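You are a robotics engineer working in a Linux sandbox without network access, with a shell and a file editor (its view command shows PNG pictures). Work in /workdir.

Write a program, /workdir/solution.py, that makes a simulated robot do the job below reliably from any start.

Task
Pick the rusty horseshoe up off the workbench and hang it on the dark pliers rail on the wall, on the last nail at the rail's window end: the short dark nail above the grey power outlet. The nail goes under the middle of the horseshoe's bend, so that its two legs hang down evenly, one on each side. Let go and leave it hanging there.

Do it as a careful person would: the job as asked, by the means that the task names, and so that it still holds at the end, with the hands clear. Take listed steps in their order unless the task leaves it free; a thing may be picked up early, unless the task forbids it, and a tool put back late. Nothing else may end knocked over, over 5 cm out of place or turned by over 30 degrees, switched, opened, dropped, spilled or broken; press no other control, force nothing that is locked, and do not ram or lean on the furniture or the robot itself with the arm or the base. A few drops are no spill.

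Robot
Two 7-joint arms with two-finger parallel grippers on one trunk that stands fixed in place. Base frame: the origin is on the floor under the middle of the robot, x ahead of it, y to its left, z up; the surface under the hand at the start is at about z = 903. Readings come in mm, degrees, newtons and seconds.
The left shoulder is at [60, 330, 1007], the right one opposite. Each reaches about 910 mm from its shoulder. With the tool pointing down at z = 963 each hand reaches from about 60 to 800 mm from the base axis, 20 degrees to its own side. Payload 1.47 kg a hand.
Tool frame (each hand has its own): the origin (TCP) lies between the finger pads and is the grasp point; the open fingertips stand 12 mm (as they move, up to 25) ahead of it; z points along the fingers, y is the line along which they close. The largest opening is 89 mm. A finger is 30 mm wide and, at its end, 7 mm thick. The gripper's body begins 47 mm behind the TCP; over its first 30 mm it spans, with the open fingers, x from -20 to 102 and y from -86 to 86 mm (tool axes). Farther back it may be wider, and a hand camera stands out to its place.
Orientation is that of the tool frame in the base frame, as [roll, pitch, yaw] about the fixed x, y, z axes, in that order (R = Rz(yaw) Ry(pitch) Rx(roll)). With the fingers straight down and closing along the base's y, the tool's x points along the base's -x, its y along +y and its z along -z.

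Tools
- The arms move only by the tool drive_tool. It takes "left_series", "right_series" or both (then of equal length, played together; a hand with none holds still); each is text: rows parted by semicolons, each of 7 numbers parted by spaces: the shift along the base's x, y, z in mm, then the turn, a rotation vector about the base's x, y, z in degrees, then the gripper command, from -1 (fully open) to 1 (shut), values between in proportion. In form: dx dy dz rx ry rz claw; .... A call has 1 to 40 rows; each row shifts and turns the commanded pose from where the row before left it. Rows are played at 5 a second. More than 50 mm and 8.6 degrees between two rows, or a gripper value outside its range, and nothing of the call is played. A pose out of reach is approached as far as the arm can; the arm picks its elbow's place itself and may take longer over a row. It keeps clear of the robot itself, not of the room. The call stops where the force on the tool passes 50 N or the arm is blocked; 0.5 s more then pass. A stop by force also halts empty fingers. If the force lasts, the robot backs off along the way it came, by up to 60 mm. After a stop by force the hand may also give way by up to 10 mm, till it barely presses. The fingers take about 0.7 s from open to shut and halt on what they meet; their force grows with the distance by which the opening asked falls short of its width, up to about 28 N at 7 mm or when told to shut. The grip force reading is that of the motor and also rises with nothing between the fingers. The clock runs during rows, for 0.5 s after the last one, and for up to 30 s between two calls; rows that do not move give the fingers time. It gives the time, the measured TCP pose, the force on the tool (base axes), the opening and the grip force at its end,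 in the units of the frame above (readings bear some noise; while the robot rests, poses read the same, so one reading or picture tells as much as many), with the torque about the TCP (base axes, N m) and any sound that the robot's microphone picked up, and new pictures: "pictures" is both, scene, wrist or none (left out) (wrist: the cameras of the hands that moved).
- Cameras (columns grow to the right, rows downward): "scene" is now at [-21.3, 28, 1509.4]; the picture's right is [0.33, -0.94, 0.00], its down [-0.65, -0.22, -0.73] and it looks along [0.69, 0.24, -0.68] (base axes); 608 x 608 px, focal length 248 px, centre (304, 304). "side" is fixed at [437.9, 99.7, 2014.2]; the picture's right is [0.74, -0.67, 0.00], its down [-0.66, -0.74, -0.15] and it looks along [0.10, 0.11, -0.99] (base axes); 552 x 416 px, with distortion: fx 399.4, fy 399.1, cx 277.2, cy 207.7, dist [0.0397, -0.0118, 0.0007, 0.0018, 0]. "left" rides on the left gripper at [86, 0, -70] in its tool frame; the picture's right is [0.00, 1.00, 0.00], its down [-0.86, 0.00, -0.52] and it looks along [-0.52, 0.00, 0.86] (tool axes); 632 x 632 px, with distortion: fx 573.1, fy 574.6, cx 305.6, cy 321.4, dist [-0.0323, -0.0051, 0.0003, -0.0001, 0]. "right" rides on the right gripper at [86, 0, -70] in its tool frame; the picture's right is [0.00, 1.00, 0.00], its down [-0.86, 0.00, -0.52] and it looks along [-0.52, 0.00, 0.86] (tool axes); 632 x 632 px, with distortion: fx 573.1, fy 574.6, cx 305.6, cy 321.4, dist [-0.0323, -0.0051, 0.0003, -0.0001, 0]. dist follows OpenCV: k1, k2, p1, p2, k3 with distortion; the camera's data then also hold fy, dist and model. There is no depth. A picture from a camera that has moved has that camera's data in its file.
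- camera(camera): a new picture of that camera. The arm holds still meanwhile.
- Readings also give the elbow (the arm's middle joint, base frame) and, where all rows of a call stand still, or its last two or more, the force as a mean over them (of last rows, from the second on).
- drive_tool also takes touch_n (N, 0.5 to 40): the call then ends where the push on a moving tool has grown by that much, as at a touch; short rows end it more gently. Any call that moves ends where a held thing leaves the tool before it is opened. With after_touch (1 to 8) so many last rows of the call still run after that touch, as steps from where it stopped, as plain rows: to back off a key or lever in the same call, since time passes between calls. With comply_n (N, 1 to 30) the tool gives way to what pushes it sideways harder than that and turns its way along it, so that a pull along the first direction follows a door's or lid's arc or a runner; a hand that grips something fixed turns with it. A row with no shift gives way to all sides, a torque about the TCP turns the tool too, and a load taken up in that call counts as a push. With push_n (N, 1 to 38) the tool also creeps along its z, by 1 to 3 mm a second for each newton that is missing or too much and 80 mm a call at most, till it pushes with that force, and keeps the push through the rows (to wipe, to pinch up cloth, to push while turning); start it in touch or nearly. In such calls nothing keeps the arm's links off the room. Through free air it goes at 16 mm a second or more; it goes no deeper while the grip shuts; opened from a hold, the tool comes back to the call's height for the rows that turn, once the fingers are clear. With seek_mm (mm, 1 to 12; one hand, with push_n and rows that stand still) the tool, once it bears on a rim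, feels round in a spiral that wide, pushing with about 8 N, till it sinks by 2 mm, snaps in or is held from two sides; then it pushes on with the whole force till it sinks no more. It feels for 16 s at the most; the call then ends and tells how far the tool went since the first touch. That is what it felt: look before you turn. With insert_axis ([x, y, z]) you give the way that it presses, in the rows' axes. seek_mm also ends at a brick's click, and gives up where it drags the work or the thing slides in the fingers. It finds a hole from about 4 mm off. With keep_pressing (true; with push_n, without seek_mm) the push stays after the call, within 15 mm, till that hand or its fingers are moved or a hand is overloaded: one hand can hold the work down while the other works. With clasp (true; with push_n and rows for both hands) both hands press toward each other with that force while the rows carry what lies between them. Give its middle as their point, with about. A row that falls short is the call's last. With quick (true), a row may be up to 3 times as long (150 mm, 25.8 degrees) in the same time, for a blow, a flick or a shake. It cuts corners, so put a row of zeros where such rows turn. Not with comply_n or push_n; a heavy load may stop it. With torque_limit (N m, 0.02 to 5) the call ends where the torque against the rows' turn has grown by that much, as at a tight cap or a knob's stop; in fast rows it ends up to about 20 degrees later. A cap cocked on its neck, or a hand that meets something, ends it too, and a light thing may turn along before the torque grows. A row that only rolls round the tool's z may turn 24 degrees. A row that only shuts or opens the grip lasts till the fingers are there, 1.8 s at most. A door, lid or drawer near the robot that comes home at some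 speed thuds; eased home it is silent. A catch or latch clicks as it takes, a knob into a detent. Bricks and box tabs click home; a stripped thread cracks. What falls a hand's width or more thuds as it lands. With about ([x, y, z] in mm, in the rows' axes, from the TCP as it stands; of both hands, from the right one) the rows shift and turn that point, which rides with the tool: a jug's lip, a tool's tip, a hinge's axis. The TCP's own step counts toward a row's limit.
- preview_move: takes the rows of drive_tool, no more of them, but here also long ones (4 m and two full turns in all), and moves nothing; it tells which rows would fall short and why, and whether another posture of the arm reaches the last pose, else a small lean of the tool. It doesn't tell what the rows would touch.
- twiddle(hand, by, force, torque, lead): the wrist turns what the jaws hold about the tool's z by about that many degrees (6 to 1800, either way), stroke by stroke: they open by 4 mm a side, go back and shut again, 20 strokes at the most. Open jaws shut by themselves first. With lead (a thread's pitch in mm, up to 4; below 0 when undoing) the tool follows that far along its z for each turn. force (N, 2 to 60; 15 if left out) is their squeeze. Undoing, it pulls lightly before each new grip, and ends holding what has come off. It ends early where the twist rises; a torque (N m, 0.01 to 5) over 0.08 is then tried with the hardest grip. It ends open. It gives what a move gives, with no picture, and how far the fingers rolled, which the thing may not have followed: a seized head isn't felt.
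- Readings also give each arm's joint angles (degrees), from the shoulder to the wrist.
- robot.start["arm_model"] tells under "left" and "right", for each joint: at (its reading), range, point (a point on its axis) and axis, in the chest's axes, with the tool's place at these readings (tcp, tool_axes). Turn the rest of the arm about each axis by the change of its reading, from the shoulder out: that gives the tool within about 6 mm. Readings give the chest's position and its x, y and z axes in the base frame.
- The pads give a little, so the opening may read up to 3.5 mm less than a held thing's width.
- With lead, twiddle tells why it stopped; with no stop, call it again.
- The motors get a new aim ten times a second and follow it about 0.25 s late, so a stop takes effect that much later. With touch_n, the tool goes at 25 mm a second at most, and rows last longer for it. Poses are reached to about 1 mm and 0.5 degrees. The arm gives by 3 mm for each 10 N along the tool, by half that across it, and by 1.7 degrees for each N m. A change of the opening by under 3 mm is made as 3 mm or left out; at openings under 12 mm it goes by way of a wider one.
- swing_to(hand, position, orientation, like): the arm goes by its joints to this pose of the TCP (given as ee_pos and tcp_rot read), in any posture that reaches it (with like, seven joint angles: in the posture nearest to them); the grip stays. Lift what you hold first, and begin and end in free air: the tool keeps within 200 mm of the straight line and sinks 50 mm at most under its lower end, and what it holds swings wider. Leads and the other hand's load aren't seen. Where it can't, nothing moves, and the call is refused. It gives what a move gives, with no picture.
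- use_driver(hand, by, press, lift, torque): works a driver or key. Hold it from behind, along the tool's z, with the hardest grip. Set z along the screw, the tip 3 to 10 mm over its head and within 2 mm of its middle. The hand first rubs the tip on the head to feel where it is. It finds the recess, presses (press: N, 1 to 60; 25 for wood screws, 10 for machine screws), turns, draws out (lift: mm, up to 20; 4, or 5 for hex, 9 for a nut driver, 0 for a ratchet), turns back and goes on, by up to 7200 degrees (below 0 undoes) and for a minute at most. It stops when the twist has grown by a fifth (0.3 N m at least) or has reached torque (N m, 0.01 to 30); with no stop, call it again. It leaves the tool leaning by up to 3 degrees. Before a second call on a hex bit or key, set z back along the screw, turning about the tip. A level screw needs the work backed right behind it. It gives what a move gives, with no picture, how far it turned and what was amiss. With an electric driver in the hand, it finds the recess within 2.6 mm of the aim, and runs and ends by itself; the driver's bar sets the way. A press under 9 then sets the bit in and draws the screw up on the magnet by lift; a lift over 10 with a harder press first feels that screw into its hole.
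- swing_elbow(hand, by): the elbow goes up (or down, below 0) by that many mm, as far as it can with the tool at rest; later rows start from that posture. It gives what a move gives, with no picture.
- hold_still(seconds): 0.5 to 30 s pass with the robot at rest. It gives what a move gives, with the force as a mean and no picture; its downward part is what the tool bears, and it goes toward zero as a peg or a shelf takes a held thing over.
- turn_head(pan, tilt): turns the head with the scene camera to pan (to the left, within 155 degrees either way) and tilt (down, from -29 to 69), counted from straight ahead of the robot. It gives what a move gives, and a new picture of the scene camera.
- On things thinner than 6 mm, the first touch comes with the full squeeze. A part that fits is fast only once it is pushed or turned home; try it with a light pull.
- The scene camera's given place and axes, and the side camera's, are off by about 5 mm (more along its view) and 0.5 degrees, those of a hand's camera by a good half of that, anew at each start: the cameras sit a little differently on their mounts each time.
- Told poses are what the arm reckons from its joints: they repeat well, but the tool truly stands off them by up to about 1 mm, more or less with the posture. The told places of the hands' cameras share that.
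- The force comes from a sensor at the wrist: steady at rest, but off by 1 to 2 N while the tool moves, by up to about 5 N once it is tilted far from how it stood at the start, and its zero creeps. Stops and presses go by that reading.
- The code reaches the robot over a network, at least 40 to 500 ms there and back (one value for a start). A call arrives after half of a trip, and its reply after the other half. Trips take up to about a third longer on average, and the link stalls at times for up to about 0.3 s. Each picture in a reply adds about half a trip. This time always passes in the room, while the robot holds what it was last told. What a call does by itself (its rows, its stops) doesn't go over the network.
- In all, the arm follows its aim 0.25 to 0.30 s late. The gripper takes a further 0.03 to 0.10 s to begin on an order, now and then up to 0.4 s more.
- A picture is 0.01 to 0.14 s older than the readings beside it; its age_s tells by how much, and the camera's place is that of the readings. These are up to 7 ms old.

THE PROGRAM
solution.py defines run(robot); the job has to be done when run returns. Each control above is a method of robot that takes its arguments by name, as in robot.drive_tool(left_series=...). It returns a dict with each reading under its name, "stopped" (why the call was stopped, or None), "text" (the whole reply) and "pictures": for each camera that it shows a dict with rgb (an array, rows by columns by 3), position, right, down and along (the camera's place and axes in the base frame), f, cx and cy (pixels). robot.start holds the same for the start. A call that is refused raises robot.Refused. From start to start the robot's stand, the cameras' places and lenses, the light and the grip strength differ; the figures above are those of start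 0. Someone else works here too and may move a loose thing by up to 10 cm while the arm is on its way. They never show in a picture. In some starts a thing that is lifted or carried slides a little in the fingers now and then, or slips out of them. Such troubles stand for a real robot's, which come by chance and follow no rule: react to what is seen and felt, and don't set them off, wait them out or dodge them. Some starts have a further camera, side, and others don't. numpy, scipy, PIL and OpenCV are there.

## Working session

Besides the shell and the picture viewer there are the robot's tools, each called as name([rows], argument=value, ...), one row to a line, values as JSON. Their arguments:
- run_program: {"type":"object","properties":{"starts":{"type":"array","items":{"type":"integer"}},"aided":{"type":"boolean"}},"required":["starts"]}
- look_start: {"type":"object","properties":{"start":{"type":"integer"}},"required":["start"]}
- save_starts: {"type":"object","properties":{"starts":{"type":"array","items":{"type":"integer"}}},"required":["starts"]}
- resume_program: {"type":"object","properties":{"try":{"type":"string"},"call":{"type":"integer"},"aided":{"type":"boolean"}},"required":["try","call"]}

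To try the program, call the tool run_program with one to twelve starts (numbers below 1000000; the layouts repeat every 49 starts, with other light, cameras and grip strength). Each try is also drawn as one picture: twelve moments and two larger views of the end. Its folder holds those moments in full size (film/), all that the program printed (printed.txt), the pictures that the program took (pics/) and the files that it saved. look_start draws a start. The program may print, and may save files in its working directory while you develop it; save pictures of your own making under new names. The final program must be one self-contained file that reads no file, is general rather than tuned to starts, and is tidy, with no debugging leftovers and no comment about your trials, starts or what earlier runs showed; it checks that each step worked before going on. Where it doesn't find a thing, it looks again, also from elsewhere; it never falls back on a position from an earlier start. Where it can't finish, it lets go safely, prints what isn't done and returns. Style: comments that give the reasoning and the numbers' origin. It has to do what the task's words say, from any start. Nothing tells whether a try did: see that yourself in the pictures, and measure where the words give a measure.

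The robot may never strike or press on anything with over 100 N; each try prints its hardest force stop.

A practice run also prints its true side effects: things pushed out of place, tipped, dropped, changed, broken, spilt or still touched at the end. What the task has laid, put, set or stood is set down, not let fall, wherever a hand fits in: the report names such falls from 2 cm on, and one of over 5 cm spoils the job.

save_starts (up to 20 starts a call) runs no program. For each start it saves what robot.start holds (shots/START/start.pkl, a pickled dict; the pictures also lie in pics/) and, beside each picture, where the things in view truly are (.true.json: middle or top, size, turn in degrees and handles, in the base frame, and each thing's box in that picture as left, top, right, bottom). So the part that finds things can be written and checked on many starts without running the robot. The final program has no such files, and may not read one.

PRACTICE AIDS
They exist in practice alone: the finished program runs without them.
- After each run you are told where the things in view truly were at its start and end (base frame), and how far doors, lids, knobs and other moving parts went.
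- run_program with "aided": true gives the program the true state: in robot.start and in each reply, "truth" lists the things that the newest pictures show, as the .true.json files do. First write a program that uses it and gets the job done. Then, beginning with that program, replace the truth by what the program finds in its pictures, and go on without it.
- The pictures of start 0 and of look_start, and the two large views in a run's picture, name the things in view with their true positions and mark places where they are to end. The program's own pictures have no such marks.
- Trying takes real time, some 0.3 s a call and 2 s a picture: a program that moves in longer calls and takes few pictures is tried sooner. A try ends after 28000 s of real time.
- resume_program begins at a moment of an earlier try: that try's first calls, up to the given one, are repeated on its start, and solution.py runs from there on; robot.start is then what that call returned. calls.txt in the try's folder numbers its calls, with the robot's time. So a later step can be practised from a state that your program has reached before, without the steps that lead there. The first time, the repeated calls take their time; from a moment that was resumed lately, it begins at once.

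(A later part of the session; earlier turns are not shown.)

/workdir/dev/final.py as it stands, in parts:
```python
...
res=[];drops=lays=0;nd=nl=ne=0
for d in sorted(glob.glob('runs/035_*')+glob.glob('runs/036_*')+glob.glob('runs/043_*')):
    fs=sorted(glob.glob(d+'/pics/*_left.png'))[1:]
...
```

```bash
cd /workdir && cat src/p*.py > solution.py && md5sum solution.py dev/solution_24of24.py && tail -n 5 solution.py
```

```text
b8e8b2f144dfb165e594cf9d9d0f58f9  solution.py
b8e8b2f144dfb165e594cf9d9d0f58f9  dev/solution_24of24.py
    if job is not None:
        try:
            job.withdraw()
        except (Setback, robot.Refused) as reason:
            print(f"The hand couldn't get clear: {reason}.")
```

run_program(starts=[4242,60601,808080,911223])

```text
start 4242: the program ran to its end; ended at 220 s after 127 calls; force stops 0; side effects: none; picture: runs/045_start4242/film.png
truly, at the start (base frame, mm): horseshoe middle [365.0, 98.0, 907.0], turned -90.0 degrees; pincers nail top [884.0, 150.0, 1215.0], turned -90.0 degrees; rivet box middle [344.0, -67.0, 922.0], turned -94.0 degrees; rubber glove middle [382.0, 300.0, 915.0]; jar lid middle [558.0, -191.0, 999.0], turned -90.0 degrees; flashlight button middle [534.0, 5.0, 953.0], slid to -0.0 (shut 0.0, open 3.0); flashlight middle [526.0, -28.0, 927.0], turned -104.0 degrees; jar middle [558.0, -191.0, 953.0], turned -90.0 degrees
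truly, at the end (base frame, mm): horseshoe middle [880.0, 150.0, 1171.0], turned -2.0 degrees; pincers nail top [884.0, 150.0, 1215.0], turned -90.0 degrees; flashlight button middle [534.0, 5.0, 953.0], slid to -0.0 (shut 0.0, open 3.0); flashlight middle [526.0, -28.0, 927.0], turned -104.0 degrees; rubber glove middle [602.0, 329.0, 916.0]; rubber glove middle [382.0, 300.0, 915.0]; combination pliers middle [890.0, 307.0, 1175.0], turned 77.0 degrees; wooden dowel middle [688.0, 346.0, 909.0], turned -94.0 degrees; jar lid middle [638.0, -116.0, 974.0], turned -90.0 degrees; purple pliers jaw middle [890.0, 327.0, 1170.0], turned to 0.0 degrees (shut 0.0, open 28.0); work lamp middle [912.0, 65.0, 1209.0], turned -90.0 degrees; jar lid middle [558.0, -191.0, 999.0], turned -90.0 degrees; soccer ball middle [825.0, 361.0, 1001.0], turned -70.0 degrees; jar middle [638.0, -116.0, 940.0], turned -90.0 degrees; slip-joint pliers middle [890.0, 392.0, 1173.0], turned 77.0 degrees; rivet box middle [344.0, -67.0, 922.0], turned -94.0 degrees
truly, parts that move: flashlight button slides from 0 (shut) to 3 (open) mm: -0 at the start, -0 to -0 on the way, -0 at the end; started nail slides from 0 (shut) to 22 (open) mm: 0 at the start, 0 to 0 on the way, 0 at the end; purple pliers jaw turns from 0 (shut) to 28 (open) degrees: 0 at the start, 0 to 0 on the way, 0 at the end; third grey pliers jaw turns from 0 (shut) to 28 (open) degrees: 0 at the start, 0 to 0 on the way, 0 at the end; second red pliers jaw turns from 0 (shut) to 28 (open) degrees: 0.2 at the start, 0.2 to 0.2 on the way, 0.2 at the end
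Setback: stopped in row 9 (left hand): the held thing left the tool; the commanded pose is now the measured one.
Setback: stopped in row 5 (left hand): the held thing left the tool; the commanded pose is now the measured one.
Setback: the shoe has slid too far in the fingers to be carried.
The horseshoe hangs evenly on the nail.

start 60601: the program ran to its end; ended at 99 s after 52 calls; force stops 0; side effects: none; picture: runs/045_start60601/film.png
truly, at the start (base frame, mm): horseshoe middle [365.0, 148.0, 907.0], turned -90.0 degrees; pincers nail top [884.0, 200.0, 1215.0], turned -90.0 degrees; jar lid middle [558.0, -141.0, 999.0], turned -90.0 degrees; rivet box middle [344.0, -17.0, 922.0], turned -94.0 degrees; flashlight button middle [534.0, 55.0, 953.0], slid to -0.0 (shut 0.0, open 3.0); flashlight middle [526.0, 22.0, 927.0], turned -104.0 degrees; jar middle [558.0, -141.0, 953.0], turned -90.0 degrees; jar lid middle [638.0, -66.0, 974.0], turned -90.0 degrees; rubber glove middle [382.0, 350.0, 915.0]; jar middle [638.0, -66.0, 940.0], turned -90.0 degrees
truly, at the end (base frame, mm): horseshoe middle [879.0, 199.0, 1171.0], turned 75.0 degrees; pincers nail top [884.0, 200.0, 1215.0], turned -90.0 degrees; flashlight button middle [534.0, 55.0, 953.0], slid to -0.0 (shut 0.0, open 3.0); flashlight middle [526.0, 22.0, 927.0], turned -104.0 degrees; rubber glove middle [602.0, 379.0, 916.0]; rubber glove middle [382.0, 350.0, 915.0]; jar lid middle [638.0, -66.0, 974.0], turned -90.0 degrees; combination pliers middle [890.0, 357.0, 1175.0], turned 77.0 degrees; work lamp middle [912.0, 115.0, 1209.0], turned -90.0 degrees; wooden dowel middle [688.0, 396.0, 909.0], turned -94.0 degrees; purple pliers jaw middle [890.0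, 377.0, 1170.0], turned to 0.0 degrees (shut 0.0, open 28.0); jar middle [638.0, -66.0, 940.0], turned -90.0 degrees; jar lid middle [558.0, -141.0, 999.0], turned -90.0 degrees; soccer ball middle [825.0, 411.0, 1001.0], turned -70.0 degrees; rivet box middle [344.0, -17.0, 922.0], turned -94.0 degrees; slip-joint pliers middle [890.0, 442.0, 1173.0], turned 77.0 degrees
truly, parts that move: flashlight button slides from 0 (shut) to 3 (open) mm: -0 at the start, -0 to -0 on the way, -0 at the end; purple pliers jaw turns from 0 (shut) to 28 (open) degrees: 0 at the start, 0 to 0 on the way, 0 at the end; third grey pliers jaw turns from 0 (shut) to 28 (open) degrees: 0 at the start, 0 to 0 on the way, 0 at the end; second red pliers jaw turns from 0 (shut) to 28 (open) degrees: 0.2 at the start, 0.2 to 0.2 on the way, 0.2 at the end
The horseshoe hangs evenly on the nail.

start 808080: the program ran to its end; ended at 92 s after 52 calls; force stops 0; side effects: none; picture: runs/045_start808080/film.png
truly, at the start (base frame, mm): horseshoe middle [365.0, 199.0, 907.0], turned -90.0 degrees; pincers nail top [884.0, 250.0, 1215.0], turned -90.0 degrees; jar lid middle [558.0, -91.0, 999.0], turned -90.0 degrees; rivet box middle [344.0, 33.0, 922.0], turned -94.0 degrees; flashlight button middle [534.0, 106.0, 953.0], slid to -0.0 (shut 0.0, open 3.0); jar middle [558.0, -91.0, 953.0], turned -90.0 degrees; jar lid middle [638.0, -16.0, 974.0], turned -90.0 degrees; flashlight middle [526.0, 72.0, 927.0], turned -104.0 degrees; rubber glove middle [382.0, 400.0, 915.0]; jar middle [638.0, -16.0, 940.0], turned -90.0 degrees
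truly, at the end (base frame, mm): horseshoe middle [879.0, 250.0, 1171.0], turned 12.0 degrees; pincers nail top [884.0, 250.0, 1215.0], turned -90.0 degrees; flashlight middle [526.0, 72.0, 927.0], turned -104.0 degrees; jar lid middle [638.0, -16.0, 974.0], turned -90.0 degrees; rubber glove middle [602.0, 429.0, 916.0]; work lamp middle [912.0, 165.0, 1209.0], turned -90.0 degrees; rubber glove middle [382.0, 400.0, 915.0]; combination pliers middle [889.0, 407.0, 1175.0], turned 77.0 degrees; jar middle [638.0, -16.0, 940.0], turned -90.0 degrees; jar lid middle [558.0, -91.0, 999.0], turned -90.0 degrees; wooden dowel middle [688.0, 446.0, 909.0], turned -94.0 degrees; purple pliers jaw middle [889.0, 427.0, 1170.0], turned to 0.0 degrees (shut 0.0, open 28.0); rivet box middle [344.0, 33.0, 922.0], turned -94.0 degrees; soccer ball middle [825.0, 461.0, 1001.0], turned -70.0 degrees; started nail middle [556.0, -350.0, 969.0], slid to 0.0 (shut 0.0, open 22.0); jar middle [558.0, -91.0, 953.0], turned -90.0 degrees
truly, parts that move: flashlight button slides from 0 (shut) to 3 (open) mm: -0 at the start, -0 to -0 on the way, -0 at the end; started nail slides from 0 (shut) to 22 (open) mm: 0 at the start, 0 to 0 on the way, 0 at the end; purple pliers jaw turns from 0 (shut) to 28 (open) degrees: 0 at the start, 0 to 0 on the way, 0 at the end; third grey pliers jaw turns from 0 (shut) to 28 (open) degrees: 0 at the start, 0 to 0 on the way, 0 at the end; second red pliers jaw turns from 0 (shut) to 28 (open) degrees: 0.2 at the start, 0.2 to 0.2 on the way, 0.2 at the end
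The horseshoe hangs evenly on the nail.

start 911223: the program ran to its end; ended at 190 s after 111 calls; force stops 0; side effects: none; picture: runs/045_start911223/film.png
truly, at the start (base frame, mm): horseshoe middle [365.0, 98.0, 907.0], turned -90.0 degrees; pincers nail top [884.0, 150.0, 1215.0], turned -90.0 degrees; jar lid middle [558.0, -191.0, 999.0], turned -90.0 degrees; flashlight button middle [534.0, 5.0, 953.0], slid to -0.0 (shut 0.0, open 3.0); rivet box middle [344.0, -67.0, 922.0], turned -94.0 degrees; flashlight middle [526.0, -28.0, 927.0], turned -104.0 degrees; jar lid middle [638.0, -116.0, 974.0], turned -90.0 degrees; jar middle [558.0, -191.0, 953.0], turned -90.0 degrees; rubber glove middle [382.0, 300.0, 915.0]; jar middle [638.0, -116.0, 940.0], turned -90.0 degrees
truly, at the end (base frame, mm): horseshoe middle [880.0, 150.0, 1171.0], turned 133.0 degrees; pincers nail top [884.0, 150.0, 1215.0], turned -90.0 degrees; flashlight button middle [534.0, 5.0, 953.0], slid to -0.0 (shut 0.0, open 3.0); flashlight middle [526.0, -28.0, 927.0], turned -104.0 degrees; rubber glove middle [602.0, 329.0, 916.0]; rubber glove middle [382.0, 300.0, 915.0]; combination pliers middle [890.0, 307.0, 1175.0], turned 77.0 degrees; wooden dowel middle [688.0, 346.0, 909.0], turned -94.0 degrees; jar lid middle [638.0, -116.0, 974.0], turned -90.0 degrees; purple pliers jaw middle [890.0, 327.0, 1170.0], turned to 0.0 degrees (shut 0.0, open 28.0); work lamp middle [912.0, 65.0, 1209.0], turned -90.0 degrees; jar lid middle [558.0, -191.0, 999.0], turned -90.0 degrees; soccer ball middle [825.0, 361.0, 1001.0], turned -70.0 degrees; jar middle [638.0, -116.0, 940.0], turned -90.0 degrees; slip-joint pliers middle [890.0, 392.0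, 1173.0], turned 77.0 degrees; rivet box middle [344.0, -67.0, 922.0], turned -94.0 degrees
truly, parts that move: flashlight button slides from 0 (shut) to 3 (open) mm: -0 at the start, -0 to -0 on the way, -0 at the end; purple pliers jaw turns from 0 (shut) to 28 (open) degrees: 0 at the start, 0 to 0 on the way, 0 at the end; third grey pliers jaw turns from 0 (shut) to 28 (open) degrees: 0 at the start, 0 to 0 on the way, 0 at the end
Setback: the shoe has slid too far in the fingers to be carried.
Setback: the shoe has slid too far in the fingers to be carried.
The horseshoe hangs evenly on the nail.
```

```bash
cd /workdir && sed -i "s|+glob.glob('runs/043_\*'))|+glob.glob('runs/043_*')+glob.glob('runs/045_*'))|" dev/final.py && python3 dev/final.py && md5sum solution.py runs/045_start4242/solution.py
```

```text
runs/043_start1007 moved 2.1383926102444737 legs 2.3469666932742257
40 max leg diff 2.3 drops 30 in 9 laydowns 23 in 8 either 10
b8e8b2f144dfb165e594cf9d9d0f58f9  solution.py
b8e8b2f144dfb165e594cf9d9d0f58f9  runs/045_start4242/solution.py
```

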